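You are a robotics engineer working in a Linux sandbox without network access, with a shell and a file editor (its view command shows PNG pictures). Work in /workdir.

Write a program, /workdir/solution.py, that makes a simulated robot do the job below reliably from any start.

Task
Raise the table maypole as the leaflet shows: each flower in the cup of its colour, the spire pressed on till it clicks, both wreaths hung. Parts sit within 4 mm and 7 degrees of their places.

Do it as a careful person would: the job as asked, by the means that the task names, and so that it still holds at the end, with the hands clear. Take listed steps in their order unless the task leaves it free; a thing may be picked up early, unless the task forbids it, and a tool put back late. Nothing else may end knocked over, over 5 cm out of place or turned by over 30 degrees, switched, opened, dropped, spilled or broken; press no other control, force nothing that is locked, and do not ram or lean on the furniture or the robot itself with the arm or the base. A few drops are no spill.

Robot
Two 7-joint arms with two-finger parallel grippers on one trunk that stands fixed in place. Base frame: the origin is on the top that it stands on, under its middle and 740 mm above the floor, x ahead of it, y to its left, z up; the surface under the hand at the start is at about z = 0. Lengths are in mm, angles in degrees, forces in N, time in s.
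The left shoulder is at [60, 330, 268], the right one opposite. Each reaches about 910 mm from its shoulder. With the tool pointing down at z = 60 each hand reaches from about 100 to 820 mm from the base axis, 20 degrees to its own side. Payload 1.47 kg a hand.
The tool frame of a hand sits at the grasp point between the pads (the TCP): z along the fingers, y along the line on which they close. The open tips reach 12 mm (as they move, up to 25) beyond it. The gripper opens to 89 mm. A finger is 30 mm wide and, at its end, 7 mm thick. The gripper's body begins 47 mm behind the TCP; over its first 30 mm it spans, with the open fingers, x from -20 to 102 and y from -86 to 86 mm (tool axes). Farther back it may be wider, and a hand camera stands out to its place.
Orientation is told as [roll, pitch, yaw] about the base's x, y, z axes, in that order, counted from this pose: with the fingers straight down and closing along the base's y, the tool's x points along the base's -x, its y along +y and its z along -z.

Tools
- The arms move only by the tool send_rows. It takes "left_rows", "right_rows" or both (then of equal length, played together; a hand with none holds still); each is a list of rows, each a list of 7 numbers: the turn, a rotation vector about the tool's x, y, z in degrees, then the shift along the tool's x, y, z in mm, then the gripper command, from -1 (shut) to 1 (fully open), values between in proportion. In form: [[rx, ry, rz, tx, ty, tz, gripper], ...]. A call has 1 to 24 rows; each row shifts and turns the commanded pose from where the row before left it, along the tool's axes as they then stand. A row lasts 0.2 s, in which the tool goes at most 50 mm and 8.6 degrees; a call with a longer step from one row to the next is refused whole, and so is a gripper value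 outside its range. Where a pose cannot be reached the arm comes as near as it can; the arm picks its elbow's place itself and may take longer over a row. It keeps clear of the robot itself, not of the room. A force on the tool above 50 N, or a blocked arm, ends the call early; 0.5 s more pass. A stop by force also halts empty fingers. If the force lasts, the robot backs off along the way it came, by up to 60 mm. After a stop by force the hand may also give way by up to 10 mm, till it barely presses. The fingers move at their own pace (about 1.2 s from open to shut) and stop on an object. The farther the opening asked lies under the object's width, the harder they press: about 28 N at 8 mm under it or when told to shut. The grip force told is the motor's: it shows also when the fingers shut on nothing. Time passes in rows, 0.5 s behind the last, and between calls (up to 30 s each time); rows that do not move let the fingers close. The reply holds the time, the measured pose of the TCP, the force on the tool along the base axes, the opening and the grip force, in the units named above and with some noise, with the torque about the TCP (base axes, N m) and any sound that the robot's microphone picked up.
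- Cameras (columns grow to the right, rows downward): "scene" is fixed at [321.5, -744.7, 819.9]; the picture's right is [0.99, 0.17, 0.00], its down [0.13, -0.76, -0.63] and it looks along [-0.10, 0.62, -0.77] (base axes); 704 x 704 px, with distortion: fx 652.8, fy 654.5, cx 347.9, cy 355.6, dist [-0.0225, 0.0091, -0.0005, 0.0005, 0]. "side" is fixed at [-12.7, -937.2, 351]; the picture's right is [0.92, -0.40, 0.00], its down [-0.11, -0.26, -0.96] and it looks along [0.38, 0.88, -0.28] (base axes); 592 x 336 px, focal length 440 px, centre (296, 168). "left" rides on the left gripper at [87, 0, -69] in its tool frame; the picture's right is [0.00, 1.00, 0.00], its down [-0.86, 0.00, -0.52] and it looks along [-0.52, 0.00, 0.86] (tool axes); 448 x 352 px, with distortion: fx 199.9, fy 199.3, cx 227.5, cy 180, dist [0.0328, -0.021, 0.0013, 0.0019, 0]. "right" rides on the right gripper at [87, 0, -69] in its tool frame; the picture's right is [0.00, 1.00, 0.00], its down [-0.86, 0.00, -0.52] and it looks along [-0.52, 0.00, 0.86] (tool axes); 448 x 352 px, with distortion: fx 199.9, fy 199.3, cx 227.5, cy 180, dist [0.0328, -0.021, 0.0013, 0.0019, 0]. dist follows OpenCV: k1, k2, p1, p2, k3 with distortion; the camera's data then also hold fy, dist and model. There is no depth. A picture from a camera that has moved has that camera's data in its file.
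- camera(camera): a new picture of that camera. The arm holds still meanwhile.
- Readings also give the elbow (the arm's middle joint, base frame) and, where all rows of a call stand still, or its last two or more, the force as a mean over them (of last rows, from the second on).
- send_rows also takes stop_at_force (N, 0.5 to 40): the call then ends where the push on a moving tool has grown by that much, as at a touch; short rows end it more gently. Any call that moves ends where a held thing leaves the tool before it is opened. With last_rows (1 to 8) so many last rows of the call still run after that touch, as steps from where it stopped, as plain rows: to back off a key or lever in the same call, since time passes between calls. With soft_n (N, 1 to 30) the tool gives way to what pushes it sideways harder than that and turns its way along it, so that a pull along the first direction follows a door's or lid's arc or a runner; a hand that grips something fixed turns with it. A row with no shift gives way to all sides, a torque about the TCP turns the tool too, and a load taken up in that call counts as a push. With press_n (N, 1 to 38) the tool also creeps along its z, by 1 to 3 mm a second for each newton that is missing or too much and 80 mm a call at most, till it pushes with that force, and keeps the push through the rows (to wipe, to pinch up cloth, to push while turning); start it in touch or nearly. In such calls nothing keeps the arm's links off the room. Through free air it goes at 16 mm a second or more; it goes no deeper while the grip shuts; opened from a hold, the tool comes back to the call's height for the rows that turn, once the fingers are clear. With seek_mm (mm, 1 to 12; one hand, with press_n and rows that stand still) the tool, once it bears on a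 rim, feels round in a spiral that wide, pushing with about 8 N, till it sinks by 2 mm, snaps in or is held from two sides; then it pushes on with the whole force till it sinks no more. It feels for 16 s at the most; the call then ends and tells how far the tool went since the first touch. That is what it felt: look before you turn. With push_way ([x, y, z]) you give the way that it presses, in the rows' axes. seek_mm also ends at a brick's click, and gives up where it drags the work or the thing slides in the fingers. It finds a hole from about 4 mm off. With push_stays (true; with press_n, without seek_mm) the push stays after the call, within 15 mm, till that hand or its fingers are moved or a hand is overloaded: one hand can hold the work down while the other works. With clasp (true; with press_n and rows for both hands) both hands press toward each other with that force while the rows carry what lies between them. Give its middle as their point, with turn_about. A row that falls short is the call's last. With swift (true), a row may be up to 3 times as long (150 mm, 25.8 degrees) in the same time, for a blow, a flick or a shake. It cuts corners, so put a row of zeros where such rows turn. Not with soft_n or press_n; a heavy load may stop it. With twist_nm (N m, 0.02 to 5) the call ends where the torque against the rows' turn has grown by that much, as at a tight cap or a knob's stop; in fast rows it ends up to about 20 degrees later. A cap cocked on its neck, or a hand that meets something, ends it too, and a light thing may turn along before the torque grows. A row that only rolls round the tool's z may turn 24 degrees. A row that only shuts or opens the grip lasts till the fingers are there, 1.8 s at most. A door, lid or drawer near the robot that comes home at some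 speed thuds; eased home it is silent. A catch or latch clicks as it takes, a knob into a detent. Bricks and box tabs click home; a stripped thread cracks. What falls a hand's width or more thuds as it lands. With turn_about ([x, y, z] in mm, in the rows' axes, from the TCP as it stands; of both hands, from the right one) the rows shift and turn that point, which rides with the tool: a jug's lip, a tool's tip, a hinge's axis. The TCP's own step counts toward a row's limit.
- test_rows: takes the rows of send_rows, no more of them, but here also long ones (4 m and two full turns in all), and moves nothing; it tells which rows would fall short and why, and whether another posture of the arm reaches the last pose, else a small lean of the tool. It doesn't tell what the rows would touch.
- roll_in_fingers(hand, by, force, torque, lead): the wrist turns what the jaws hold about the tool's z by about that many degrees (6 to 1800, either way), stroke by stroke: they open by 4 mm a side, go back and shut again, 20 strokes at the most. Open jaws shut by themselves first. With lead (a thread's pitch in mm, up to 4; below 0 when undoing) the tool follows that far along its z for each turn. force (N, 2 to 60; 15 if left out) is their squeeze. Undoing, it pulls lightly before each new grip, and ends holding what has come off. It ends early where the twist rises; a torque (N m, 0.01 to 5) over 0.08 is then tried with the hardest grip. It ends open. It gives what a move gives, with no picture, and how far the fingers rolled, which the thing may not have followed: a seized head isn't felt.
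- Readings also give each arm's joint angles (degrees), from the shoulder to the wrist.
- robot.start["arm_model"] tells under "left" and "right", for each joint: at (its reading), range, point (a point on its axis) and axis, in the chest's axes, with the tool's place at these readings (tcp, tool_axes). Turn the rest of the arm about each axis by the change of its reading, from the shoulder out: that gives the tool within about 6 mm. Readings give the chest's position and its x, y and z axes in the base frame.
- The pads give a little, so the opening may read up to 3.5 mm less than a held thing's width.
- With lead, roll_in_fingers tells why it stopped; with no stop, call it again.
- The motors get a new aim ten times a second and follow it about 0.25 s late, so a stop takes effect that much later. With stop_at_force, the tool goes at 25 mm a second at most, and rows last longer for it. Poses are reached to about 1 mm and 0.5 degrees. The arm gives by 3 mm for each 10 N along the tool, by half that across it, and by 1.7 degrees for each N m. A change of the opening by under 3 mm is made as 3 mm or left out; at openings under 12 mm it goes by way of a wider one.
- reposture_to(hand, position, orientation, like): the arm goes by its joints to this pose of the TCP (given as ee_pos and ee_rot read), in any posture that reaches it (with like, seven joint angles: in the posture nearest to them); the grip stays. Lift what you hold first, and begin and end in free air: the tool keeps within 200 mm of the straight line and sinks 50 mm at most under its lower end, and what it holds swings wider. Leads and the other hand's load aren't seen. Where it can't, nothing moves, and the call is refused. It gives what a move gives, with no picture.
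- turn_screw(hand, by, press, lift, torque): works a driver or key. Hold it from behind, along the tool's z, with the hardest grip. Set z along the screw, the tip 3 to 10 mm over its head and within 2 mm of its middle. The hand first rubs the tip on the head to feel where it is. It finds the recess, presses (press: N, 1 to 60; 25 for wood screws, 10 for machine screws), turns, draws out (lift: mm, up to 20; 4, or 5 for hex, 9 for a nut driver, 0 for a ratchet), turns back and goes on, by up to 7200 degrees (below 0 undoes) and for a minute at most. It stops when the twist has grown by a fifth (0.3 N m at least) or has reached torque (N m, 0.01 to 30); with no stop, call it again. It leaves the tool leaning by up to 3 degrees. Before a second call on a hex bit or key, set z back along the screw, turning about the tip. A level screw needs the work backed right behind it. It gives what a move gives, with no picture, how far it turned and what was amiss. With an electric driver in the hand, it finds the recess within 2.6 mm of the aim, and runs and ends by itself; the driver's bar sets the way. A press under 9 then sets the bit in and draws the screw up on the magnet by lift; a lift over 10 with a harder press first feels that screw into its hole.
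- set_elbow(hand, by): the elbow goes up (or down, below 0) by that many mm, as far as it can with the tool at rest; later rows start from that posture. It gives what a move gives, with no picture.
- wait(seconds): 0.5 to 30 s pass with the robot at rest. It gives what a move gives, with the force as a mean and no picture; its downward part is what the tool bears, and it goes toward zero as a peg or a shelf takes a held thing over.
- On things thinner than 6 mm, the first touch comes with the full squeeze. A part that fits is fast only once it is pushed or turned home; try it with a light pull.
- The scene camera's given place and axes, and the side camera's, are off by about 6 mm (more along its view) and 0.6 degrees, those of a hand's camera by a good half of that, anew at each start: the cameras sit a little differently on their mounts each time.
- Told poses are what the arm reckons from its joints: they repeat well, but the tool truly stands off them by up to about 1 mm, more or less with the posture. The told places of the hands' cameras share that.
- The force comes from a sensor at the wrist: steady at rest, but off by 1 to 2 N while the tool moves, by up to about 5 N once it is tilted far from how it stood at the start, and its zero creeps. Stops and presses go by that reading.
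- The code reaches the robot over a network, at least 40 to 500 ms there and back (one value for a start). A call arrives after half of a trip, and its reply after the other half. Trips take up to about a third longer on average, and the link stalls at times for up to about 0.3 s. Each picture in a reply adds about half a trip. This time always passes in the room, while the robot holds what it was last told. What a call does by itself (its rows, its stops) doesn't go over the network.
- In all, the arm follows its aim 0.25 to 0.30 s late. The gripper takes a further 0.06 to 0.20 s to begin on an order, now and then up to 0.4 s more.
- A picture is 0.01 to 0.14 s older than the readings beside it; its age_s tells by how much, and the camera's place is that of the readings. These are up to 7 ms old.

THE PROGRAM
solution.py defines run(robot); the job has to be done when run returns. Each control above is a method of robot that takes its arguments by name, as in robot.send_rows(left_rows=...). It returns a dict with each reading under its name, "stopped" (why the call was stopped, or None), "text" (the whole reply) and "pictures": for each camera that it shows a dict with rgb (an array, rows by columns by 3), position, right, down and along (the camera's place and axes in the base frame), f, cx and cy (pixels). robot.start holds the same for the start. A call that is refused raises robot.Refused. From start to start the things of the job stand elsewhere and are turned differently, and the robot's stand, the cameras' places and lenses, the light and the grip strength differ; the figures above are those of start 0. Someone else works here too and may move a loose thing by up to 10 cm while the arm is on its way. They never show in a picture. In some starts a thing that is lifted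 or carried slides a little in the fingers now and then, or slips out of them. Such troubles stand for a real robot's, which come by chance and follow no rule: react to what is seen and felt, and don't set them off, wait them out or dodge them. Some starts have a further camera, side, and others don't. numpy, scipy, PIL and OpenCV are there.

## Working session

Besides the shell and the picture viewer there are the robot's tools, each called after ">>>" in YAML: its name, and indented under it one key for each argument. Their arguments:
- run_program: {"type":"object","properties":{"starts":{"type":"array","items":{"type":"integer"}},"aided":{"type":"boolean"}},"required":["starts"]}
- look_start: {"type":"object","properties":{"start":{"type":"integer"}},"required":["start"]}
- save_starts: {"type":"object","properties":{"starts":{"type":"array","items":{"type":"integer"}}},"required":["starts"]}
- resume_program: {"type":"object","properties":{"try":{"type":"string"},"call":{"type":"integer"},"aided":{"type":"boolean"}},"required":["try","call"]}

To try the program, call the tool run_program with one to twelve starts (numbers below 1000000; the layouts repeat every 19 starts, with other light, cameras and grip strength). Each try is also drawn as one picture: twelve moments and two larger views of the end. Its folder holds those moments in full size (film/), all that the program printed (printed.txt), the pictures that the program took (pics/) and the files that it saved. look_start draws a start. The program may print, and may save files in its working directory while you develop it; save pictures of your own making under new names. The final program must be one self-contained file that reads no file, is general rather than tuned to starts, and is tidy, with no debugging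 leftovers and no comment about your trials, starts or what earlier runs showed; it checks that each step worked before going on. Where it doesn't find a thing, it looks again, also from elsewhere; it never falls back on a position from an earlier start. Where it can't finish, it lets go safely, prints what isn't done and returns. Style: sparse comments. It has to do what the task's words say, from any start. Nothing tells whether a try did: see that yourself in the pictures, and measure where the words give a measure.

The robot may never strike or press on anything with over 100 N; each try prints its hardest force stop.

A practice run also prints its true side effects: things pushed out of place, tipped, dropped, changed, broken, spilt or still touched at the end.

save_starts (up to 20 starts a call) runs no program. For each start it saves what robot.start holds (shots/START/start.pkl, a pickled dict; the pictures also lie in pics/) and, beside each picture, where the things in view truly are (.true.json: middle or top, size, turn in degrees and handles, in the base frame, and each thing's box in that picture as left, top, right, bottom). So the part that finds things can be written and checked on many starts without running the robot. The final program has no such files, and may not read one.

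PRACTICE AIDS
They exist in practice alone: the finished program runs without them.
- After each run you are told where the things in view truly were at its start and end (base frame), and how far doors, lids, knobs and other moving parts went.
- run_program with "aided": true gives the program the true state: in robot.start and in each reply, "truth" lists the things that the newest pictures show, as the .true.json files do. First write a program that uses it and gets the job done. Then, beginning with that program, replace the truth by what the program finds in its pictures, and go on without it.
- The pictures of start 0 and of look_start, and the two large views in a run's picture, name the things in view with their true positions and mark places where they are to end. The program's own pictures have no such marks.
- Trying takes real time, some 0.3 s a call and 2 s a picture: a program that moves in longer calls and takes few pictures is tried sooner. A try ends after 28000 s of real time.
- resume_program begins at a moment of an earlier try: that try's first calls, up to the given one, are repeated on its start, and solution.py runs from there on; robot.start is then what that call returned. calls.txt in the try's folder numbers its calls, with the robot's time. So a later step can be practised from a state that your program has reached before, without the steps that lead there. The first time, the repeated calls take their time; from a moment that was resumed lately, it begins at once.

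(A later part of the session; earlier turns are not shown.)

```bash
cd /workdir; cat src/10_geometry.py src/20_kit.py src/30_motion.py
```

```text
"""Raises the table maypole: flowers, mast, crossbar, spire, wreaths. Lengths in mm, angles in degrees."""
import collections
import contextlib
import functools
import itertools

import cv2
import numpy as np
from scipy.spatial.transform import Rotation

X, Y, Z = np.eye(3)
DOWN = np.diag([-1.0, 1.0, -1.0])


class Trouble(Exception):
    """A step that did not work out."""


# ---------------------------------------------------------------- geometry

def unit(v):
    return v / np.maximum(np.linalg.norm(v, axis=-1, keepdims=True), 1e-9)


def frame(p=(0, 0, 0), R=None):
    T = np.eye(4)
    T[:3, 3] = p
    if R is not None:
        T[:3, :3] = R
    return T


def shift(x=0.0, y=0.0, z=0.0):
    return frame((x, y, z))


def turn(axis, degrees=1.0):
    return frame(R=cv2.Rodrigues(np.radians(np.asarray(axis, float) * degrees))[0])


def nudge(six):
    return frame(six[:3], turn(six[3:])[:3, :3])


def inv(T):
    return frame(-T[:3, :3].T @ T[:3, 3], T[:3, :3].T)


def put(T, points):
    return np.asarray(points, float) @ T[:3, :3].T + T[:3, 3]


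def turn_of(R):
    return Rotation.from_matrix(R[..., :3, :3]).as_rotvec(degrees=True)


def angle(a, b):
    return np.degrees(np.arccos(np.clip(unit(a) @ unit(b), -1, 1)))


def heading(v):
    return np.degrees(np.arctan2(v[1], v[0]))


def wrap(degrees, period=360.0):
    return (degrees + period / 2) % period - period / 2


def apart(A, B):
    return np.linalg.norm(A[:3, 3] - B[:3, 3]), np.linalg.norm(turn_of(inv(A) @ B))


def along(p, z, x=None):
    """The frame at p with this z axis and its x axis nearest to x."""
    z = unit(np.asarray(z, float))
    if x is None:
        x = X if abs(z[2]) > 0.9 else Z
    y = unit(np.cross(z, x))
    return frame(p, np.column_stack([np.cross(y, z), y, z]))


def level(T):
    return frame(T[:3, 3]) @ turn(Z, heading(T[:3, 0]))


def looking_down(p, yaw=0.0, pitch=0.0):
    return frame(p) @ turn(Z, yaw) @ turn(Y, pitch) @ frame(R=DOWN)


@functools.lru_cache(maxsize=None)
def prism(half, is_round, taper):
    """A prism's planes, and points along its edges: each with its direction and the normals of its two faces, as long as these are broad."""
    a = np.radians(np.arange(0, 360, 18))
    ring = 1.008 * np.column_stack([np.cos(a), np.sin(a)]) if is_round else np.array([(1, -1), (1, 1), (-1, 1), (-1, -1)])
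    low, high = (np.column_stack([ring * half[:2] * k, np.full(len(ring), z)]) for k, z in ((1, -half[2]), (taper, half[2])))
    sides = unit(np.cross(np.roll(low, -1, axis=0) - low, high - low))
    planes = np.vstack([np.column_stack([sides, np.sum(sides * low, axis=1)]), (0, 0, 1, half[2]), (0, 0, -1, half[2])])
    edges, spacing = [], max(2.5, min(half[:2]) / 5)
    for i, j in zip(range(len(ring)), np.roll(range(len(ring)), -1)):
        across = 2 * planes[i, 3]
        breadths = (1e5, 1e5) if is_round else (2 * planes[j, 3], across)
        for p, q, faces in ((low[i], low[j], (sides[i] * 2 * half[2], -Z * across)),
                            (high[i], high[j], (sides[i] * 2 * half[2], Z * across)),
                            (low[j], high[j], (sides[i] * breadths[0], sides[j] * breadths[1]))):
            length = np.linalg.norm(q - p)
            count = round(length / spacing) or int(p[2] == q[2] and i % np.ceil(spacing / length / 1.5) == 0)
            edges += [(p + (q - p) * (k + 0.5) / count, (q - p) / length, *faces) for k in range(count)]
    return np.resize(planes, (22, 4)), np.array(edges)


class Solid:
    """A box, or a round (and maybe tapered) prism about its own z, with a skin of given thickness."""

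    def __init__(self, colour, T, half, is_round=False, taper=1.0, skin=0.0):
        self.colour, self.T, self.half = colour, T, np.asarray(half, float)
        self.is_round, self.taper, self.skin = is_round, taper, skin

    def at(self, T):
        return Solid(self.colour, T @ self.T, self.half, self.is_round, self.taper, self.skin)

    def reach(self):
        return np.abs(self.T[:3, :3]) @ (self.half * max(1, self.taper)) + self.skin

    def prism(self):
        half = np.round(self.half + self.skin, 0 if self.skin else 2)
        return prism(tuple(half), self.is_round or self.skin > 0, self.taper)

    def planes(self):
        planes = self.prism()[0]
        normals = planes[:, :3] @ self.T[:3, :3].T
        return np.column_stack([normals, planes[:, 3] + normals @ self.T[:3, 3]])

    def edges(self):
        edges = self.prism()[1] @ self.T[:3, :3].T
        edges[:, 0] += self.T[:3, 3]
        return edges

    def distance(self, points):
        q = np.abs((points - self.T[:3, 3]) @ self.T[:3, :3])
        if self.is_round:
            q = np.column_stack([np.hypot(q[:, 0], q[:, 1]) - self.half[0] * max(1, self.taper),
                                 q[:, 2] - self.half[2]])
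        else:
            q = q - self.half
        return np.linalg.norm(np.maximum(q, 0), axis=1) + np.minimum(q.max(axis=1), 0) - self.skin


def box(colour, xs, ys, zs):
    span = np.array([xs, ys, zs], float)
    return Solid(colour, frame(span.mean(axis=1)), np.abs(span[:, 1] - span[:, 0]) / 2)


def rod(colour, zs, radius, top_radius=None, at=(0, 0)):
    return Solid(colour, shift(*at, np.mean(zs)), (radius, radius, (zs[1] - zs[0]) / 2), True,
                 (top_radius or radius) / radius)


def capsule(a, b, radius):
    a, b = np.asarray(a, float), np.asarray(b, float)
    return Solid("robot", along((a + b) / 2, b - a), (0, 0, np.linalg.norm(b - a) / 2), skin=radius)


def placed(solids, T):
    return [s.at(T) for s in solids]


def hits(origin, points, solids):
    """Where the rays from origin through the points enter each solid: 1 is at the point, inf is a miss."""
    rays = points - origin
    middle = unit(unit(rays).mean(axis=0))
    cone = np.arccos(np.clip(unit(rays) @ middle, -1, 1)).max()
    offsets = np.array([s.T[:3, 3] - origin for s in solids])
    sizes = np.array([np.linalg.norm(s.half * max(1, s.taper) + s.skin) for s in solids]) / np.linalg.norm(offsets, axis=1)
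    near = np.flatnonzero((sizes >= 1) | (np.arccos(np.clip(unit(offsets) @ middle, -1, 1)) < cone + np.arcsin(np.minimum(sizes, 1))))
    entry = np.full((len(points), len(solids)), np.inf)
    if len(near):
        planes = np.array([solids[i].planes for i in near], np.float32).transpose(1, 0, 2)
        rate = planes[..., :3] @ rays.T.astype(np.float32)
        rate[rate == 0] = 1e-9
        t = (planes[..., 3] - planes[..., :3] @ origin.astype(np.float32))[..., None] / rate
        enter, leave = np.where(rate < 0, t, -np.inf).max(axis=0), np.where(rate > 0, t, np.inf).min(axis=0)
        entry[:, near] = np.where((enter < leave) & (enter > 0), enter, np.inf).T
    return entry


def clearance(centres, radii, solids, cap=25.0):
    """Least gap to the table and the solids, for each of N poses of a set of balls (N x M x 3)."""
    points = centres.reshape(-1, 3)
    r = np.broadcast_to(radii, centres.shape[:2]).ravel()
    gap = np.minimum(points[:, 2] - r, cap)
    low, high = (points - r[:, None] - cap).T.copy(), (points + r[:, None] + cap).T.copy()
    for s in solids:
        a, b = s.T[:3, 3] - s.reach, s.T[:3, 3] + s.reach
        near = np.flatnonzero((low[2] < b[2]) & (low[1] < b[1]) & (high[1] > a[1]) & (low[0] < b[0]) & (high[0] > a[0]))
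        if len(near):
            gap[near] = np.minimum(gap[near], s.distance(points[near]) - r[near])
    return gap.reshape(centres.shape[:2]).min(axis=1)


# ---------------------------------------------------------------- the kit

COLOURS = ("white", "blue", "yellow", "red", "purple", "orange", "pink")
CUP_RING, CUP_TOP, CUP_FLOOR, SOCKET_TOP, BOARD_TOP = 58.0, 34.5, 21.0, 43.0, 9.0
TENON, SHOULDER, PIN_FOOT, MAST_LENGTH = 23.0, 176.0, 192.0, 205.0
SPIRE_LENGTH = 82.0
BAR_HEIGHT, HOOK_OUT, HOOK_FLOOR = 16.0, 80.0, -32.0
WREATH_RING, WREATH_TUBE = 22.5, 5.5


def cup_at(colour):
    a = np.radians(COLOURS.index(colour) * 360 / 7 - 90)
    return CUP_RING * np.cos(a), CUP_RING * np.sin(a)


def foot_shape():
    solids = [rod("moss", (0, 20), 80), box("green", (-14.5, 14.5), (-12, 12), (20, SOCKET_TOP)),
              box("dark", (-7.7, 7.7), (-5.3, 5.3), (SOCKET_TOP, SOCKET_TOP + 0.05))]
    for c in COLOURS:
        solids += [rod(c, (20, CUP_TOP), 10.2, at=cup_at(c)), rod("dark", (CUP_TOP, CUP_TOP + 0.05), 3.9, at=cup_at(c))]
    return solids


def flower_shape(colour):
    petals = [rod(colour, (36.5, 44.9), 4.4, at=(8.6 * np.cos(a), 8.6 * np.sin(a))) for a in np.radians(np.arange(30, 360, 60))]
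    button = rod("dark" if colour in ("yellow", "orange") else "yellow", (44.9, 46.2), 4)
    return [rod("green", (0, 36.5), 3.1), rod(colour, (36.5, 44.9), 11), button] + petals


def mast_shape():
    return [box("wood", (-7, 7), (-4.7, 4.7), (0.7, TENON)), rod("green", (TENON, SHOULDER), 8),
            box("wood", (-6, 6), (-4.2, 4.2), (SHOULDER, PIN_FOOT)), rod("gold", (PIN_FOOT, MAST_LENGTH), 2.3)]


def crossbar_shape():
    solids = [box("green", (-94.7, 94.7), (-8.7, 8.7), (0, BAR_HEIGHT)),
              box("dark", (-6.5, 6.5), (-4.6, 4.6), (BAR_HEIGHT, BAR_HEIGHT + 0.05))]
    for x in (-HOOK_OUT, HOOK_OUT):
        xs = (x - 2.8, x + 2.8)
        solids += [box("gold", xs, (8.5, 11), (HOOK_FLOOR - 3, 13)), box("gold", xs, (-11, 11), (HOOK_FLOOR - 3, HOOK_FLOOR)),
                   box("gold", xs, (-11, -8.5), (HOOK_FLOOR, HOOK_FLOOR + 4))]
    return solids


def spire_shape():
    bulb = [(56, 4.5), (59.5, 8), (63.5, 10.2), (67.5, 10.7), (72, 8.8), (77, 5), (SPIRE_LENGTH, 1.2)]
    return [rod("green", (0, 56), 8, 6.5)] + [rod("gold", (a[0], b[0]), a[1], b[1]) for a, b in zip(bulb, bulb[1:])]


def wreath_shape():
    return [Solid("green", turn(Z, a) @ shift(WREATH_RING) @ turn(X, 90), (WREATH_TUBE, WREATH_TUBE, 4.2), True)
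            for a in range(0, 360, 18)]


def pole_board_shape():
    """In the frame of the crossbar as it is delivered."""
    solids = [box("board", (-145, 145), (-115, 205), (0, BOARD_TOP))]
    solids += [box("wood", (x - 6, x + 6), (-21, 21), (BOARD_TOP, 53)) for x in (-45, 45)]
    solids += [box("wood", (x - 5, x + 5), (y - 6, y + 6), (BOARD_TOP, 27)) for x in (-49, 46) for y in (-83, -55)]
    return solids + [box("wood", (-108, 108), (y - 3.5, y + 3.5), (BOARD_TOP, 26)) for y in (80, 100)]


def flower_board_shape():
    solids = [box("board", (-145, 145), (-160, 160), (0, BOARD_TOP))]
    for y in (-110, -40):
        solids.append(box("pale", (-114, 114), (y - 12, y + 12), (BOARD_TOP, 23)))
        solids += [rod("dark", (23, 23.05), 4, at=(x, y)) for x in (-90, -30, 30, 90)]
    return solids


def leaflet_shape():
    sheet = Solid("paper", shift(0, -9, 133) @ turn(X, -30), (212, 4, 156))
    return [sheet, box("paper", (-212, 212), (-85, 98), (0, 4)), box("paper", (-150, 150), (30, 98), (0, 190))]


def stand_shape():
    solids = [rod("robot", (0, 95), 48), box("robot", (-112, 76), (-27, 27), (93, 117)),
              capsule((5, 0, 115), (-120, 0, 700), 20)]
    for y in (-330, 330):
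        solids += [rod("robot", (0, 14), 64, at=(60, y)), rod("robot", (0, 220), 48, at=(60, y)),
                   capsule((60, y, 255), (60, y, 280), 70), box("robot", (-45, 20), (y - 25, y + 25), (0, 70))]
    return solids


# ---------------------------------------------------------------- the arms

FULL_OPEN = 88.8
TRANSIT_GAP = 14.0
LEAST_BEND = 42.0
EYE = frame((86.7, 0, -69.7)) @ turn(Y, -31.15) @ turn(Z, 90)


def tip_reach(width):
    """How far the fingertips stand beyond the TCP; the fingers ride on 55 mm links."""
    return np.sqrt(55.0 ** 2 - (35.5 - (FULL_OPEN - width) / 2) ** 2) - 30.0


@functools.lru_cache(maxsize=None)
def hand_balls(width):
    tip, face = tip_reach(width), width / 2
    balls = []
    for s in (-1, 1):
        balls += [(x, s * (face + 3.5), tip - z, 3.5) for x in (-11.5, -4, 4, 11.5) for z in (3.5, 10, 17)]
        balls += [(x, s * (face + y), tip - 0.5, 0.5) for x in (-14.5, 0, 14.5) for y in (0.5, 6.5)]
        balls += [(x, s * (face + 6), tip - z, 6) for x in (-9.5, 0, 9.5) for z in (25, 34)]
        balls += [(0, s * (face + y), tip - z, r) for y, z, r in ((13, 48, 13), (22, 62, 13), (31, 76, 13))]
    balls += [(x, y, -58, 11) for x in (-15, 15) for y in (-45, -22, 0, 22, 45)]
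    balls += [(0, y, z, r) for y in (-24, 0, 24) for z, r in ((-80, 31), (-110, 36), (-140, 39))]
    balls += [(-45, 0, z, 19) for z in (-90, -112)]
    balls += [(93, 0, -80, 24), (72, 0, -103, 12), (53, 0, -118, 12)]
    return np.array(balls, float)


def hand_shape(width):
    tip, face = tip_reach(width), width / 2
    solids = [box("robot", (-40, 40), (-58, 58), (-170, -46))]
    for s in (-1, 1):
        solids += [box("robot", (-x, x), (s * (face + inner), s * (face + outer)), (tip - back, tip - front))
                   for x, inner, outer, back, front in ((15.5, 0, 8, 22, -0.5), (16.5, 0, 15, 42, 18), (18, 3, 30, 62, 38), (18, 3, 50, 90, 55))]
    return solids


def tool_vector(T):
    """Place, lean (as a level rotation vector) and yaw of a tool pose."""
    axis = np.cross(-Z, T[:3, 2])
    lean = unit(axis) * angle(-Z, T[:3, 2])
    return np.r_[T[:3, 3], lean[:2], heading((turn(-lean)[:3, :3] @ T[:3, :3] @ DOWN)[:, 0])]


def tool_frames(V):
    v = V.reshape(-1, 6)
    lean = Rotation.from_rotvec(np.column_stack([v[:, 3:5], np.zeros(len(v))]), degrees=True)
    T = np.tile(np.eye(4), (len(v), 1, 1))
    T[:, :3, :3] = (lean * Rotation.from_rotvec(v[:, 5:] * Z, degrees=True)).as_matrix() @ DOWN
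    T[:, :3, 3] = v[:, :3]
    return T.reshape(V.shape[:-1] + (4, 4))


def spread(T, balls):
    return np.einsum("nij,mj->nmi", T[:, :3, :3], balls[:, :3]) + T[:, None, :3, 3]


def hand_gap(poses, width, solids):
    balls = hand_balls(round(min(width, FULL_OPEN)))
    return clearance(spread(np.asarray(poses), balls), balls[:, 3], solids)


def is_clear(path, solids, width, load=None):
    """Whether hand and load keep their distance; near the path's ends less room will do."""
    s = np.r_[0, path.steps(12)]
    T = tool_frames(path.at(s))
    gap = hand_gap(T, width, solids)
    if load is not None:
        gap = np.minimum(gap, clearance(spread(T, load), load[:, 3], solids))
    needed = np.minimum(TRANSIT_GAP, np.minimum(gap[0] + 0.12 * s, gap[-1] + 0.12 * (s[-1] - s)) - 1.5)
    return gap[-1] > 1 and np.all(gap >= needed)


def eye_poses(eye, marks, yaws):
    """Tool poses, each with a cost, that put the hand's camera at eye with the marks in the clear part of its picture."""
    rays, middle = unit(marks - eye), unit(np.array([-0.27, 0, 1]))
    rays = np.vstack([unit(rays.mean(axis=0)), rays])
    for yaw in yaws:
        upright, choices = looking_down((0, 0, 0), yaw), []
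        swing = unit(np.cross(put(upright, middle), rays[0])) * angle(put(upright, middle), rays[0])
        for share in (0, 0.3, 0.55, 0.75, 0.9, 1):
            R = turn(swing, share) @ upright
            x, y, z = (rays @ R[:3, :3]).T
< truncated lines 371-394 >
            v = tool_vector(T)
            v[5] = knots[-1][5] + wrap(v[5] - knots[-1][5])
            knots.append(v)
        return Path(knots)

    def steps(self, size):
        cuts = [np.linspace(a, b, int(np.ceil((b - a) / size)) + 1)[1:]
                for a, b in zip(self.marks, self.marks[1:]) if b - a > 1e-3]
        return np.concatenate(cuts) if cuts else self.marks[-1:]


class Arm:
    SAMPLES = 44

    def __init__(self, rig, side):
        self.rig, self.side = rig, side
        self.sign = 1 if side == "left" else -1
        start = rig.robot.start
        model = start["arm_model"][side]
        chest = frame(start["chest position"], np.array(start["chest axes"]).T)
        self.zero, self.limits = np.array(model["at"]), np.array(model["range"], float)
        self.limits[3, 0] = max(self.limits[3, 0], LEAST_BEND)
        self.points = put(chest, model["point"])
        self.axes = unit(np.array(model["axis"]) @ chest[:3, :3].T)
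        self.tool = chest @ frame(model["tcp"], np.array(model["tool_axes"]).T)
        self.skews = np.array([np.cross(np.eye(3), a) for a in self.axes])
        self.aim, self.opening, self.load, self.lens = None, FULL_OPEN, None, np.eye(4)
        self.trail = []
        self.read(start)
        self.ready_pose = looking_down((380, self.sign * 500, 320), self.sign * 70)
        self.ready_joints = self.solve(self.ready_pose, np.array([-25, -30, 0, 130, 0, 75, -130.0]))

    def read(self, reply):
        key = self.side + "_"
        R = Rotation.from_euler("xyz", reply[key + "ee_rot"], degrees=True).as_matrix() @ DOWN
        self.pose = frame(reply[key + "ee_pos"], R)
        self.joints = np.array(reply[key + "joint angles"], float)
        self.width, self.squeeze = reply[key + "gripper_width"], reply[key + "grasp_force"]
        self.force = np.array(reply.get(key + "mean force", reply[key + "wrist_force"]), float)
        if self.aim is None or np.any(np.array(apart(self.aim, self.pose)) > (2.5, 1.0)):
            self.aim = self.pose

    def forward(self, q):
        a = np.radians(q - self.zero)[..., None, None]
        turns = np.eye(3) + np.sin(a) * self.skews + (1 - np.cos(a)) * (self.skews @ self.skews)
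        R, t = np.tile(np.eye(3), (len(q), 1, 1)), np.zeros((len(q), 3))
        points, axes = np.empty((len(q), 7, 3)), np.empty((len(q), 7, 3))
        for i in range(7):
            points[:, i], axes[:, i] = R @ self.points[i] + t, R @ self.axes[i]
            R = R @ turns[:, i]
            t = points[:, i] - R @ self.points[i]
        return R @ self.tool[:3, 3] + t, R @ self.tool[:3, :3], points, axes

    def step_toward(self, q, T):
        p, R, points, axes = self.forward(q)
        miss = np.column_stack([(T[:, :3, 3] - p) / 300, np.cross(R, T[:, :3, :3], axis=1).sum(axis=2) / 2])
        J = np.concatenate([np.cross(axes, p[:, None] - points) / 300, axes], axis=2)
        gain = np.linalg.solve(J.transpose(0, 2, 1) @ J + 1e-4 * np.eye(6), miss[..., None])
        return q + np.clip(np.degrees((J @ gain)[..., 0]), -25, 25), np.linalg.norm(miss, axis=1) * 300

    def solve(self, T, q):
        q = q[None]
        for _ in range(40):
            q, _ = self.step_toward(q, T[None])
        return q[0]

    def predict(self, q, paths):
        """The joint angles along each path as the arm will choose them, and a cost: inf if it cannot follow."""
        T = tool_frames(np.array([p.at(np.linspace(0, p.length, self.SAMPLES)) for p in paths]))
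        q, track, worst = np.tile(q, (len(paths), 1)), [], np.zeros(len(paths))
        for i in range(self.SAMPLES):
            q, _ = self.step_toward(q, T[:, i])
            q, miss = self.step_toward(q, T[:, i])
            worst = np.maximum(worst, miss)
            track.append(q)
        track = np.stack(track, axis=1)
        room = np.minimum(track - self.limits[:, 0], self.limits[:, 1] - track)
        needed = np.minimum(room[:, :1] - 0.5, [8, 6, 8, 3, 8, 6, 7])
        tight = (np.maximum(0, 1 - room[:, 3:].min(axis=1) / [30, 30, 30, 18, 30, 30, 30]) ** 2).sum(axis=1)
        travel = np.abs(np.diff(track, axis=1)).max(axis=2).sum(axis=1)
        twist = np.abs(track[:, -1, 2]) + 0.3 * np.abs(track[:, -1, 4]) + 5 * np.maximum(0, 20 - track[:, -1, 5])
        cost = 0.3 * travel + 150 * tight + 0.3 * twist + 0.05 * np.array([p.length for p in paths])
        return track, np.where((room >= needed).all(axis=(1, 2)) & (worst < 6), cost, np.inf)

    def bones(self, q):
        p, R, points, axes = self.forward(q)
        shoulder, elbow, wrist, flange = points[:, 1], points[:, 3], points[:, 4], points[:, 6]
        back = axes[:, 4] * np.sign(np.sum(axes[:, 4] * (elbow - wrist), axis=1))[:, None]
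        return [(shoulder, elbow, 62), (elbow, wrist + 250 * back, 58), (wrist + 250 * back, wrist, 58),
                (wrist - 22 * axes[:, 5], wrist + 22 * axes[:, 5], 54), (flange - 112 * R[:, :, 2], flange - 10 * R[:, :, 2], 46)]

    def link_balls(self, q):
        balls = [(a + (b - a) * u, r) for (a, b, r), n in zip(self.bones(q)[1:], (2, 7, 2, 4)) for u in np.linspace(0, 1, n)]
        return np.stack([c for c, _ in balls], axis=1), np.array([r for _, r in balls], float)

    def links(self):
        return [capsule(a[0], b[0], r) for a, b, r in self.bones(self.joints[None])]

    def blockers(self):
        """What of the robot may stand in the way of this hand's camera."""
        other = self.rig.other(self)
        return placed(hand_shape(self.width), self.pose) + self.links()[:2] + other.solids()

    def solids(self):
        camera = box("robot", (38, 118), (-24, 24), (-125, -58))
        return placed(hand_shape(self.width) + [camera], self.pose) + self.links()

    def link_gaps(self, tracks, solids):
        return clearance(*self.link_balls(tracks.reshape(-1, 7)), solids).reshape(tracks.shape[:-1])

    def rows(self, path, marks, start=None):
        rows, before = [], self.aim if start is None else start
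        for T in tool_frames(path.at(marks)):
            step = inv(before) @ T
            rows.append([float(v) for v in (*turn_of(step), *step[:3, 3], self.grip_command())])
            before = T
        return rows

    def grip_command(self):
        return float(np.clip(2 * self.opening / FULL_OPEN - 1, -1, 1))

    def can_follow(self, path):
        size = max(60.0, path.length / max(1, 23 - len(path.marks)))
        try:
            reply = self.rig.robot.test_rows(**{self.side + "_rows": self.rows(path, path.steps(size))})
        except self.rig.robot.Refused:
            return False
        return "would fall short" not in reply["text"]

    def send(self, rows, **options):
        reply = self.rig.robot.send_rows(**{self.side + "_rows": rows}, **options)
        for row in rows:
            self.aim = self.aim @ frame(row[3:6], turn(row[:3])[:3, :3])
        if reply["stopped"] or "press_n" in options:
            self.aim = None
        self.rig.read(reply)
        if self.load and self.width < max(1.5, self.load.width - 5):
            raise Trouble(f"the {self.unload().name} slipped from the fingers")
        return reply

    def unload(self):
        part, self.load = self.load, None
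        part.pose, part.in_hand = self.pose @ part.in_hand, None
        return part

    def still(self, count=2):
        return [[0.0] * 6 + [self.grip_command()] for _ in range(count)]

    def follow(self, path, size=38.0, mend=True):
        rows = self.rows(path, path.steps(size)) + self.still(1)
        for i in range(0, len(rows), 24):
            reply = self.send(rows[i:i + 24])
            if reply["stopped"]:
                raise Trouble(f"the {self.side} arm was stopped: {reply['stopped']}")
        goal = tool_frames(path.knots[-1])
        if np.any(np.array(apart(self.pose, goal)) > (4, 2)):
            if not mend or apart(self.pose, goal)[0] > 15:
                raise Trouble(f"the {self.side} arm fell short")
            self.follow(self.line(goal), size, False)

    def line(self, *poses):
        return Path([tool_vector(self.aim)]).then(poses)

    def move(self, *poses, size=30.0):
        self.follow(self.line(*poses), size)

    def feel(self, goal, force=5.0, size=3.0):
        """Moves toward the goal till something pushes back; tells whether something did."""
        path = self.line(goal)
        rows = self.rows(path, path.steps(size)) + self.still(1)
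        return any(self.send(rows[i:i + 24], stop_at_force=force)["stopped"] for i in range(0, len(rows), 24))

    def creep(self, goal, within=0.7):
        """Feels its way to the goal, making up for what the joints' friction leaves; tells whether it touched."""
        way, drift = unit(goal[:3, 3] - self.aim[:3, 3]), np.zeros(3)
        for short in [s for s in (6, 2) if s + 1 < apart(self.aim, goal)[0]] + [0] * 4:
            if self.feel(frame(drift - short * way) @ goal):
                return True
            miss = goal[:3, 3] - short * way - self.pose[:3, 3]
            if not short and np.linalg.norm(miss - 0.7 * (miss @ way) * way) < within:
                break
            drift += 0.8 * miss
        return False

    def press(self, way, force, rows=2, **options):
        way = [float(v) for v in self.pose[:3, :3].T @ way]
        return self.send(self.still(rows), press_n=force, push_way=way, **options)

    def grip(self, opening, rows=1):
        self.opening = min(opening, FULL_OPEN)
        self.send(self.still(rows))

    def open_wide(self, solids):
        if self.load is None and self.opening < FULL_OPEN and hand_gap([self.pose], FULL_OPEN, solids)[0] > 5:
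            self.grip(FULL_OPEN)

    def routes(self, start, goal, detours):
        """Candidate ways between two tool poses: up, across and down, or else by points picked at random."""
        a, b = tool_vector(start), tool_vector(goal)
        near = a[5] + wrap(b[5] - a[5])
        for yaw in (near, near - 360 * np.sign(near - a[5] or 1)):
            b = np.r_[b[:5], yaw]
            for _ in range(detours):
                yield Path([a, self.detour(a, b), self.detour(b, a), b])
            if detours:
                continue
            if np.linalg.norm(a[:3] - b[:3]) < 260:
                yield Path([a, b])
            for height in (140, 220, 305, 390):
                up, over = (np.r_[v[:2], max(v[2], height), v[3:]] for v in (a, b))
                yield Path([a, up, over, b])
                mid = (up + over) / 2
                yield Path([a, up, np.r_[max(mid[0] + 30, 410), mid[1] * 0.7, mid[2], 0, 0, mid[5]], over, b])

    def detour(self, a, b):
        dice = self.rig.dice
        back = -tool_frames(a)[:3, 2] * dice.uniform(0, 120)
        place = a[:3] + back + np.r_[dice.normal(0, 1, 2) * dice.uniform(0, 110), dice.uniform(0, 220)]
        place[2] = min(place[2], max(a[2], 380))
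        return np.r_[place, a[3:5] * dice.uniform(0, 1), a[5] + (b[5] - a[5]) * dice.uniform(0, 0.5)]

    def ways(self, options, solids, width, load=None, start=None, rounds=3, spare=()):
        """Yields (index, path, path with the option's further poses, cost, last joints) for clear ways, the cheapest first.

        An option is (cost, pose to travel to, poses that are to follow in straight lines). The arm may not end in the spare room."""
        pose, joints = start or (self.aim, self.joints)
        solids = solids + self.rig.other(self).solids()
        for k in range(rounds if options else 0):
            found = []
            for i, (_, goal, after) in enumerate(options):
                gate = frame(35 * unit(goal[:3, 3] - after[0][:3, 3])) @ goal if after else goal
                paths = [p.then([goal]) for p in self.routes(pose, gate, k and max(3, 80 // len(options)))]
                found += [(i, p, p.then(after)) for p in paths]
            tracks, costs = self.predict(joints, [whole for _, _, whole in found])
            costs = costs + [options[i][0] for i, _, _ in found]
            best = np.argsort(costs)[:min(250, np.isfinite(costs).sum())]
            if not len(best):
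                continue
            gaps = self.link_gaps(tracks[best][:, 1::3], solids)
            gaps[:, -1] = np.minimum(gaps[:, -1], self.link_gaps(tracks[best][:, -1], spare))
            costs = costs[best] + 3 * (25 - gaps[:, -1]) + (25 - gaps.min(axis=1))
            least = min(3.0, self.link_gaps(joints[None], solids)[0] - 2)
            for m in np.argsort(costs):
                i, path, whole = found[best[m]]
                track = tracks[best[m]]
                if gaps[m].min() > least and is_clear(path, solids, width, load) and self.link_gaps(track, solids).min() > least:
                    yield i, path, whole, costs[m], track[-1]

    def travel(self, options, solids, **limits):
        """Goes to the best option that can be reached and returns its index, or None."""
        load = self.load and self.load.balls(self.load.in_hand)
        for i, path, whole, *_ in itertools.islice(self.ways(options, solids, self.width, load, **limits), 14):
            if self.can_follow(whole):
                self.follow(path)
                self.trail.append(path)
                return i
        return None

    def retrace(self, solids):
        """Goes back along the last way it came, if that is still clear."""
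        if not self.trail:
            return False
        path = self.line(*tool_frames(self.trail[-1].at(np.r_[0, self.trail[-1].steps(300)][::-1])))
        if not (is_clear(path, solids + self.rig.other(self).solids(), self.width) and self.can_follow(path)):
            return False
        self.follow(path)
        self.trail.pop()
        return True

    def is_ready(self):
        return np.abs(self.joints - self.ready_joints).max() < 25

    def park(self, solids):
        """Goes to the side and takes the ready posture there; tells whether it got there."""
        spots = [(abs(yaw), self.ready_pose @ turn(Z, yaw), []) for yaw in (0, -60, 60, -120, 120)]
        while not self.is_ready() and self.travel(spots, solids, rounds=6) is None:
            if not self.retrace(solids):
                return False
        self.trail = []
        if not self.is_ready():
            rpy = Rotation.from_matrix(self.ready_pose[:3, :3] @ DOWN).as_euler("xyz", degrees=True)
            with contextlib.suppress(self.rig.robot.Refused):
                self.rig.read(self.rig.robot.reposture_to(hand=self.side, position=self.ready_pose[:3, 3].tolist(),
                                                          orientation=rpy.tolist(), like=self.ready_joints.tolist()))
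        return True


class Rig:
    def __init__(self, robot):
        self.robot, self.dice, self.sounds = robot, np.random.default_rng(0), ""
        self.left, self.right = Arm(self, "left"), Arm(self, "right")

    def other(self, arm):
        return self.right if arm is self.left else self.left

    def read(self, reply):
        self.left.read(reply)
        self.right.read(reply)
        self.sounds += str(reply.get("heard", ""))
```

```bash
cd /workdir; sed -n 82,114p src/30_motion.py; cat src/70_job.py
```

```text
        swing = unit(np.cross(put(upright, middle), rays[0])) * angle(put(upright, middle), rays[0])
        for share in (0, 0.3, 0.55, 0.75, 0.9, 1):
            R = turn(swing, share) @ upright
            x, y, z = (rays @ R[:3, :3]).T
            clear = (x < 0.12 * z) & (-x < 0.8 * z) & (np.abs(y) < 0.75 * z)
            if -0.05 * z[0] < -x[0] < 0.5 * z[0] and abs(y[0]) < 0.5 * z[0]:
                choices.append((0.6 * share * np.linalg.norm(swing) + 150 * np.mean(~clear), frame(eye) @ R @ frame(-EYE[:3, 3])))
                if clear.all():
                    break
        yield from sorted(choices, key=lambda choice: choice[0])[:1]


class Path:
    """A line through tool vectors; a degree counts as 5 mm."""

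    def __init__(self, knots):
        self.knots = np.array(knots)
        step = np.diff(self.knots, axis=0)
        size = np.maximum(np.linalg.norm(step[:, :3], axis=1), 5 * np.linalg.norm(step[:, 3:], axis=1))
        self.marks = np.r_[0, np.cumsum(size + 1e-6)]
        self.length = self.marks[-1]

    def at(self, s):
        return np.column_stack([np.interp(s, self.marks, k) for k in self.knots.T])

    def then(self, poses):
        knots = list(self.knots)
        for T in poses:
            v = tool_vector(T)
            v[5] = knots[-1][5] + wrap(v[5] - knots[-1][5])
            knots.append(v)
        return Path(knots)


# ---------------------------------------------------------------- the job

ATTEMPTS = 16
PLAY = 14.0
HOVER, RETREAT = shift(z=55), shift(z=-48)
# Where a peg feels for its hole, round the place that was measured.
TRIALS = np.vstack([(0, 0, 0), circle(0.9, 0, 5)[[0, 2, 4, 1, 3]]])
Grip = collections.namedtuple("Grip", "cost pose lift width opening")


class Job:
    def __init__(self, robot):
        self.rig = Rig(robot)
        self.scene = Scene(self.rig)
        self.explored = self.clicked = False

    def steps(self, part, seat, in_hand):
        """The tool's poses along the part's route, the last at its site."""
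        return [part.site() @ shift(*offset) @ seat @ inv(in_hand) for offset in part.route + [(0, 0, 0)]]

    def seat_options(self, part, in_hand, width):
        routes = np.array([self.steps(part, seat, in_hand) for seat in part.seats])
        routes = routes[routes[:, -1, 2, 2] < 0.15]
        if not len(routes):
            return []
        poses = np.concatenate([routes, (routes[:, 1:] + routes[:, :-1]) / 2, routes[:, -1:] @ shift(z=-25)], axis=1)
        gaps = hand_gap(poses.reshape(-1, 4, 4), width + PLAY, self.scene.solids(part)).reshape(len(routes), -1).min(axis=1)
        return [(8 * max(0, 14 - gap) + max(0, angle(route[0, :3, 2], -Z) - 35), route[0], [*route[1:], route[-1] @ RETREAT])
                for route, gap in zip(routes, gaps) if gap > 2]

    def aside_options(self, part, in_hand, width):
        """Ways to lay the held part on a free stretch of the table or the flower board, not too near the trunk."""
        solids, board, balls = self.scene.solids(part), self.scene.flower_board, part.balls(np.eye(4))
        lie = part.lie(in_hand)
        lie[:3, 3] = -put(lie, balls[:, :3]).mean(axis=0)
        lie[2, 3] -= put(lie, balls[:, :3])[:, 2].min()
        spots = np.vstack([lattice(range(160, 480, 40), range(-520, 521, 40), [0]),
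                           put(board.pose, lattice(range(-80, 81, 40), (30, 65, 100), [BOARD_TOP]))])
        poses = np.array([frame(spot) @ turn(Z, yaw) @ lie for spot in spots for yaw in range(0, 360, 45)])
        shadows, heights = spread(poses, balls) * (1, 1, 0) + (0, 0, 100), np.repeat(spots[:, 2], 8)
        room = np.empty(len(poses))
        for z in (0, BOARD_TOP):
            taller = [s.at(shift(z=100 - s.T[2, 3])) for s in solids if s.T[2, 3] + s.reach[2] > z + 1]
            room[np.abs(heights - z) < 1] = clearance(shadows[np.abs(heights - z) < 1], 0, taller, 45)
        costs = 3 * (45 - room) + 0.15 * np.linalg.norm(poses[:, :2, 3] - (360, part.home[1, 3] / 2), axis=1)
        costs += np.maximum(0, 300 - poses[:, 0, 3] - 100 * poses[:, 0, 2]) + self.rig.dice.uniform(0, 60, len(poses))
        best = [i for i in np.argsort(costs)[:40] if room[i] > 12]
        drop = np.clip(-hand_gap([lie @ inv(in_hand)], width, [])[0], 0, 10)
        return [(costs[i] + 10 * drop, HOVER @ T, [shift(z=drop) @ T]) for i, T in zip(best, poses[best] @ inv(in_hand))
                if hand_gap([shift(z=drop + 3) @ T], width + PLAY, solids)[0] > 2]

    def grip_options(self, part):
        """For each hold that the fingers can get at, its best grip; after failures, chance has a growing say."""
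        fixed, loose, balls, grips = self.scene.fixed(), self.scene.loose(part), part.balls(part.pose), []
        for width, choices in part.grips():
            poses, found = part.pose @ np.array([G for _, G in choices]), []
            for slant in (0, 2):
                lift = 55 * unit(Z - slant * poses[0, :3, 2])
                rises = np.array([frame(share * lift) for share in np.linspace(0, 1, 5)])
                if slant and (found or clearance(spread(rises[1:], balls), 0, fixed + loose).min() < 0):
                    break
                for play in np.minimum((PLAY, 7.0), FULL_OPEN - width):
                    hard, soft, own = (hand_gap((rises[:, None] @ poses).reshape(-1, 4, 4), width + play, solids).reshape(5, -1)
                                       for solids in (fixed, loose, part.solids()))
                    room = hard[-1] > 8
                    hard, soft, own = np.minimum(hard.min(axis=0), hand_gap(poses, width, fixed)), soft.min(axis=0), own.min(axis=0)
                    costs = [c for c, _ in choices] + 10 * np.maximum(0, 3 - hard) + np.maximum(0, 12 - soft) ** 2 + 4 * (PLAY - play)
                    found += [Grip(costs[k], poses[k], rises[-1], width, width + play)
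                              for k in np.flatnonzero(room & (hard > 0.6) & (soft > -1.5) & (own > 1.5))]
            whim = self.rig.dice.uniform(0, 80) * max(0, part.tries - 1)
            grips += [grip._replace(cost=grip.cost + whim) for grip in sorted(found, key=lambda grip: grip.cost)[:1]]
        return grips

    def plan_grip(self, arm, part, onward, rounds):
        """The path and the grip that serve best both for taking the part and for where it goes, or None."""
        grips, tried, plans = self.grip_options(part), set(), []
        options = [(g.cost, g.lift @ g.pose, [g.pose, g.lift @ g.pose]) for g in grips]
        widest, solids = max([g.opening for g in grips], default=0), self.scene.solids(part)
        for i, path, whole, cost, joints in arm.ways(options, self.scene.solids(), widest):
            if len(tried) > (12 if plans else 40) or plans and cost > min(p[0] for p in plans) - 40:
                break
            if (i, joints[6] > 0) not in tried:
                tried.add((i, joints[6] > 0))
                in_hand, width = inv(grips[i].pose) @ part.pose, grips[i].width
                if onward:
                    ways = arm.ways(onward(part, in_hand, width), solids, width, part.balls(in_hand), (options[i][1], joints), rounds)
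                    cost += next((way[3] for way in ways), np.inf)
                if np.isfinite(cost) and arm.can_follow(whole):
                    plans.append((cost, path, grips[i]))
        return min(plans, key=lambda p: p[0])[1:] if plans else None

    def grasp(self, arm, part, onward=None):
        """Shuts the fingers on the part, and lifts it if it is to go somewhere; tells whether the arm has a way to do so."""
        part.home = part.pose
        plan = self.plan_grip(arm, part, onward, 1)
        if plan is None:
            self.scene.park(arm)
            plan = self.plan_grip(arm, part, onward, 3)
        if plan is None:
            return False
        path, grip = plan
        in_hand = inv(grip.pose) @ part.pose
        arm.grip(grip.opening)
        arm.follow(path)
        arm.trail.append(path)
        guess = Guess(part.shape, part.pose, (0.8, 0.8, 0.3, 0.3, 0.3, 1))
        fit([guess], [self.scene.snap(arm)], self.scene.solids(part), reaches=(3, 1.5, 1))
        if guess.match < 0.35:
            raise Trouble(f"the {part.name} is not under the hand")
        part.pose, goal = guess.pose, guess.pose @ inv(in_hand)
        if arm.creep(goal) and apart(arm.pose, goal)[0] > 3:
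            arm.move(grip.lift @ goal)
            raise Trouble(f"the fingers met something on the way to the {part.name}")
        arm.grip(0)
        if not max(1.5, grip.width - 4) < arm.width < grip.width + 3:
            arm.grip(grip.opening)
            arm.move(grip.lift @ goal)
            raise Trouble(f"the fingers missed the {part.name}")
        in_hand[[0, 2], 3] = (inv(arm.pose) @ part.pose)[[0, 2], 3]
        arm.load, part.in_hand, part.width = part, in_hand, grip.width
        if onward:
            arm.move(grip.lift @ goal, size=12.0)
        return True

    def let_go(self, arm):
        part = arm.unload()
        arm.grip(part.width + 3, rows=4)
        arm.grip(part.width + PLAY)
        arm.move(arm.aim @ RETREAT, size=12.0)

    def lay_aside(self, arm):
        part = arm.load
        self.scene.park(self.rig.other(arm))
        options = self.aside_options(part, part.in_hand, part.width)
        options.append((200, HOVER @ part.home @ inv(part.in_hand), [part.home @ inv(part.in_hand)]))
        i = arm.travel(options, self.scene.solids(), rounds=5)
        arm.feel(shift(z=-arm.aim[2, 3]) @ arm.aim if i is None else shift(z=-10) @ options[i][2][0], 4)
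        self.let_go(arm)

    def measure(self, arm, views, thorough=False):
        """Measures the held part and its site, with the hand's own camera and the other views given."""
        part, scene = arm.load, self.scene
        part.pose, views = arm.pose @ part.in_hand, [scene.snap(arm)] + views
        if thorough and len(views) > 1:
            scene.regain(arm, views, part)
        guesses = scene.refit(arm, views, part)
        part.in_hand = inv(arm.pose) @ part.pose
        if guesses[scene.foot].total > 150 and guesses[scene.foot].match < 0.3:
            arm.feel(HOVER @ arm.aim, size=5.0)
            scene.review()
            if not part.base.seated:
                raise Trouble(f"the {part.base.name} is no longer in place")
            return False
        return min(guesses[part].match, guesses[part.base].match) > 0.35

    def watch(self, arm):
        """The other hand's views of the held part and its site."""
        part, other, site = arm.load, self.rig.other(arm), arm.load.site()
        part.pose = arm.pose @ part.in_hand
        marks = part.marks()
        marks = marks[np.argsort(np.linalg.norm(marks - site[:3, 3], axis=1))[:6]]
        sink = put(site, (0, 0, 0)) - put(site, part.route[0])
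        room = part.solids() + [s for way in (sink, sink - 45 * arm.pose[:3, 2]) for s in placed(arm.solids(), frame(way))]
        return self.scene.look_at(other, np.vstack([marks, put(site, lattice([0], [0], (14, 18, 22, 26)))]), 2, 190,
                                  (10, 25, 40), [part.base], room)

    def set_in(self, arm):
        """Brings the held part to its site."""
        part, other = arm.load, self.rig.other(arm)
        watched = not isinstance(part, Flower) or part.home[2, 2] < 0.9
        for attempt in range(6):
            options = self.seat_options(part, part.in_hand, part.width)
            if arm.travel(options, self.scene.solids()) is None:
                self.scene.park(other)
                if arm.travel(options, self.scene.solids(), rounds=8) is None:
                    break
            seen = self.measure(arm, self.watch(arm) if watched else [], watched)
            steps = self.steps(part, part.seat(part.site()), part.in_hand)
            if seen and np.all(np.array(apart(arm.pose, steps[0])) < ((12, 8) if watched else (4, 4))):
                if self.push_home(arm, steps, 1 + attempt % 3 / 2):
                    self.measure(arm, [self.scene.snap(other)] if watched else [])
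                    if part.is_in():
                        return
                arm.move(*steps[-2::-1], size=10.0)
            watched = True
        raise Trouble(f"the {part.name} would not go in")

    def push_home(self, arm, steps, scatter):
        """Follows the route and tells whether the part got to its end."""
        hover, entry, goal = steps
        up = unit(entry[:3, 3] - goal[:3, 3])
        arm.move(hover, size=10.0)
        if isinstance(arm.load, Wreath):
            return not arm.creep(entry) and not (arm.feel(goal, 4, 1.5) and apart(arm.pose, goal)[0] > 6)
        for trial in TRIALS:
            arm.creep(frame(scatter * trial) @ entry, 0.35)
            arm.feel(frame(((goal[:3, 3] - arm.pose[:3, 3]) @ up - 3) * up) @ arm.aim, 4, 1.5)
            if (arm.pose[:3, 3] - goal[:3, 3]) @ up < 6:
                return True
            arm.move(frame(8 * up) @ entry)
        return False

    def press_spire(self, arm, forces):
        """Presses along the mast, each time harder, till the spire clicks."""
        down = -self.scene.mast.pose[:3, 2]
        for force in forces:
            if "snap" not in self.rig.sounds:
                arm.press(down, force, rows=5)
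        self.clicked = "snap" in self.rig.sounds
        arm.press(down, 1.5)

    def press_from_above(self):
        """Presses the spire home with the tips of the shut fingers."""
        scene, spire = self.scene, self.scene.spire
        for arm in scene.free_arms(spire.middle()):
            scene.park(self.rig.other(arm))
            scene.refit(arm, scene.look_at(arm, spire.marks(), 3, 200, (25, 40), [spire]))
            tips = [looking_down(put(spire.pose, (0, 0, SPIRE_LENGTH + tip_reach(0))), yaw) for yaw in range(0, 360, 30)]
            arm.grip(0)
            i = arm.travel([(0, shift(z=25) @ T, [T]) for T in tips], scene.solids())
            if i is not None:
                arm.creep(shift(z=4) @ tips[i])
                if arm.feel(shift(z=-12) @ arm.aim, 3, 1.5):
                    self.press_spire(arm, (15, 25, 32, 38))
                arm.move(shift(z=40) @ tips[i], size=12.0)
                break
        if not self.clicked:
            raise Trouble("the spire has not clicked")

    def straighten(self, arm):
        """Eases the held part to where it belongs when the pole stands true."""
        part = arm.load
        site = part.true_site()
        goal = site @ part.seat(site)
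        goal[2, 3] = part.pose[2, 3] + 0.3
        if part.is_near(site, 20, 32):
            arm.creep(goal @ inv(part.in_hand), 0.5)

    def true_up(self, part):
        for arm in self.scene.free_arms(part.middle()):
            self.scene.park(self.rig.other(arm))
            self.scene.refit(arm, self.scene.look_at(arm, part.marks(), 3, 230, (30, 45, 60), [part]), part)
            if self.grasp(arm, part):
                self.straighten(arm)
                return self.let_go(arm)

    def confirm(self, arm, part):
        """Checks that the part has stayed at its site."""
        scene = self.scene
        part.seated = True
        views = [scene.snap(arm)] + ([] if isinstance(part, Flower) else [scene.snap(self.rig.other(arm))])
        if scene.refit(arm, views, part)[part].match < 0.35 or not part.is_in():
            scene.review()
        if not part.seated:
            raise Trouble(f"the {part.name} did not stay")

    def fetch(self, part, onward):
        """Takes the part up, unless it turns out to be at its site; returns the arm that holds it, or None."""
        for arm in self.scene.free_arms(part.middle()):
            if self.scene.inspect(arm, part):
                part.seated = part.is_in()
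                if part.seated:
                    break
                if self.grasp(arm, part, onward):
                    return arm
        return None

    def install(self, part):
        scene = self.scene
        part.tries += 1
        if part.pose is None:
            scene.hunt(part)
        arm = self.fetch(part, self.seat_options)
        if not arm and not part.seated and (helper := self.fetch(part, self.aside_options)):
            self.lay_aside(helper)
            arm = self.fetch(part, self.seat_options)
        if part.seated:
            return
        if not arm:
            raise Trouble(f"no way to take the {part.name}")
        self.rig.sounds = ""
        self.set_in(arm)
        if part is scene.bar:
            self.straighten(arm)
        if part is scene.spire:
            self.press_spire(arm, (9, 14))
        self.let_go(arm)
        self.confirm(arm, part)

    def finish(self):
        """Looks the maypole over and sets right what stands askew."""
        scene = self.scene
        for last in (False, False, False, True):
            scene.review()
            if not all(part.seated for part in scene.parts):
                raise Trouble("a part has come off")
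            askew = [p for p in scene.flowers + scene.wreaths if not p.is_near(p.site(), 3.5, 4 if p in scene.flowers else 5.5)]
            if not all(p.is_near(p.true_site(), 3, 5.5) for p in [scene.bar] + scene.wreaths):
                askew.append(scene.bar)
            if last or not askew:
                return
            for part in askew:
                self.true_up(part)

    def recover(self):
        """Empties the hands and sees how things stand."""
        for arm in (self.rig.left, self.rig.right):
            if arm.load:
                self.lay_aside(arm)
        self.scene.review()

    def work(self):
        if self.explored:
            self.recover()
        else:
            self.scene.explore()
            self.explored = True
        for stage in self.scene.stages:
            for part in sorted(stage, key=lambda p: p.tries):
                if not part.seated:
                    self.install(part)
            if self.scene.spire in stage and not self.clicked:
                self.press_from_above()
        self.finish()

    def wind_up(self):
        for arm in (self.rig.left, self.rig.right):
            with contextlib.suppress(Trouble):
                if arm.load:
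                    self.lay_aside(arm)
                self.scene.park(arm)
        undone = [p.name for p in self.scene.parts if not (p.seated and p.is_near(p.site(), 4, 7))]
        if not self.clicked:
            undone.append("the spire's click")
        print("Not done: " + ", ".join(undone) if undone else "The maypole stands.")


def run(robot):
    job = Job(robot)
    for _ in range(ATTEMPTS):
        try:
            job.work()
            break
        except Trouble as trouble:
            print(trouble)
    job.wind_up()
```

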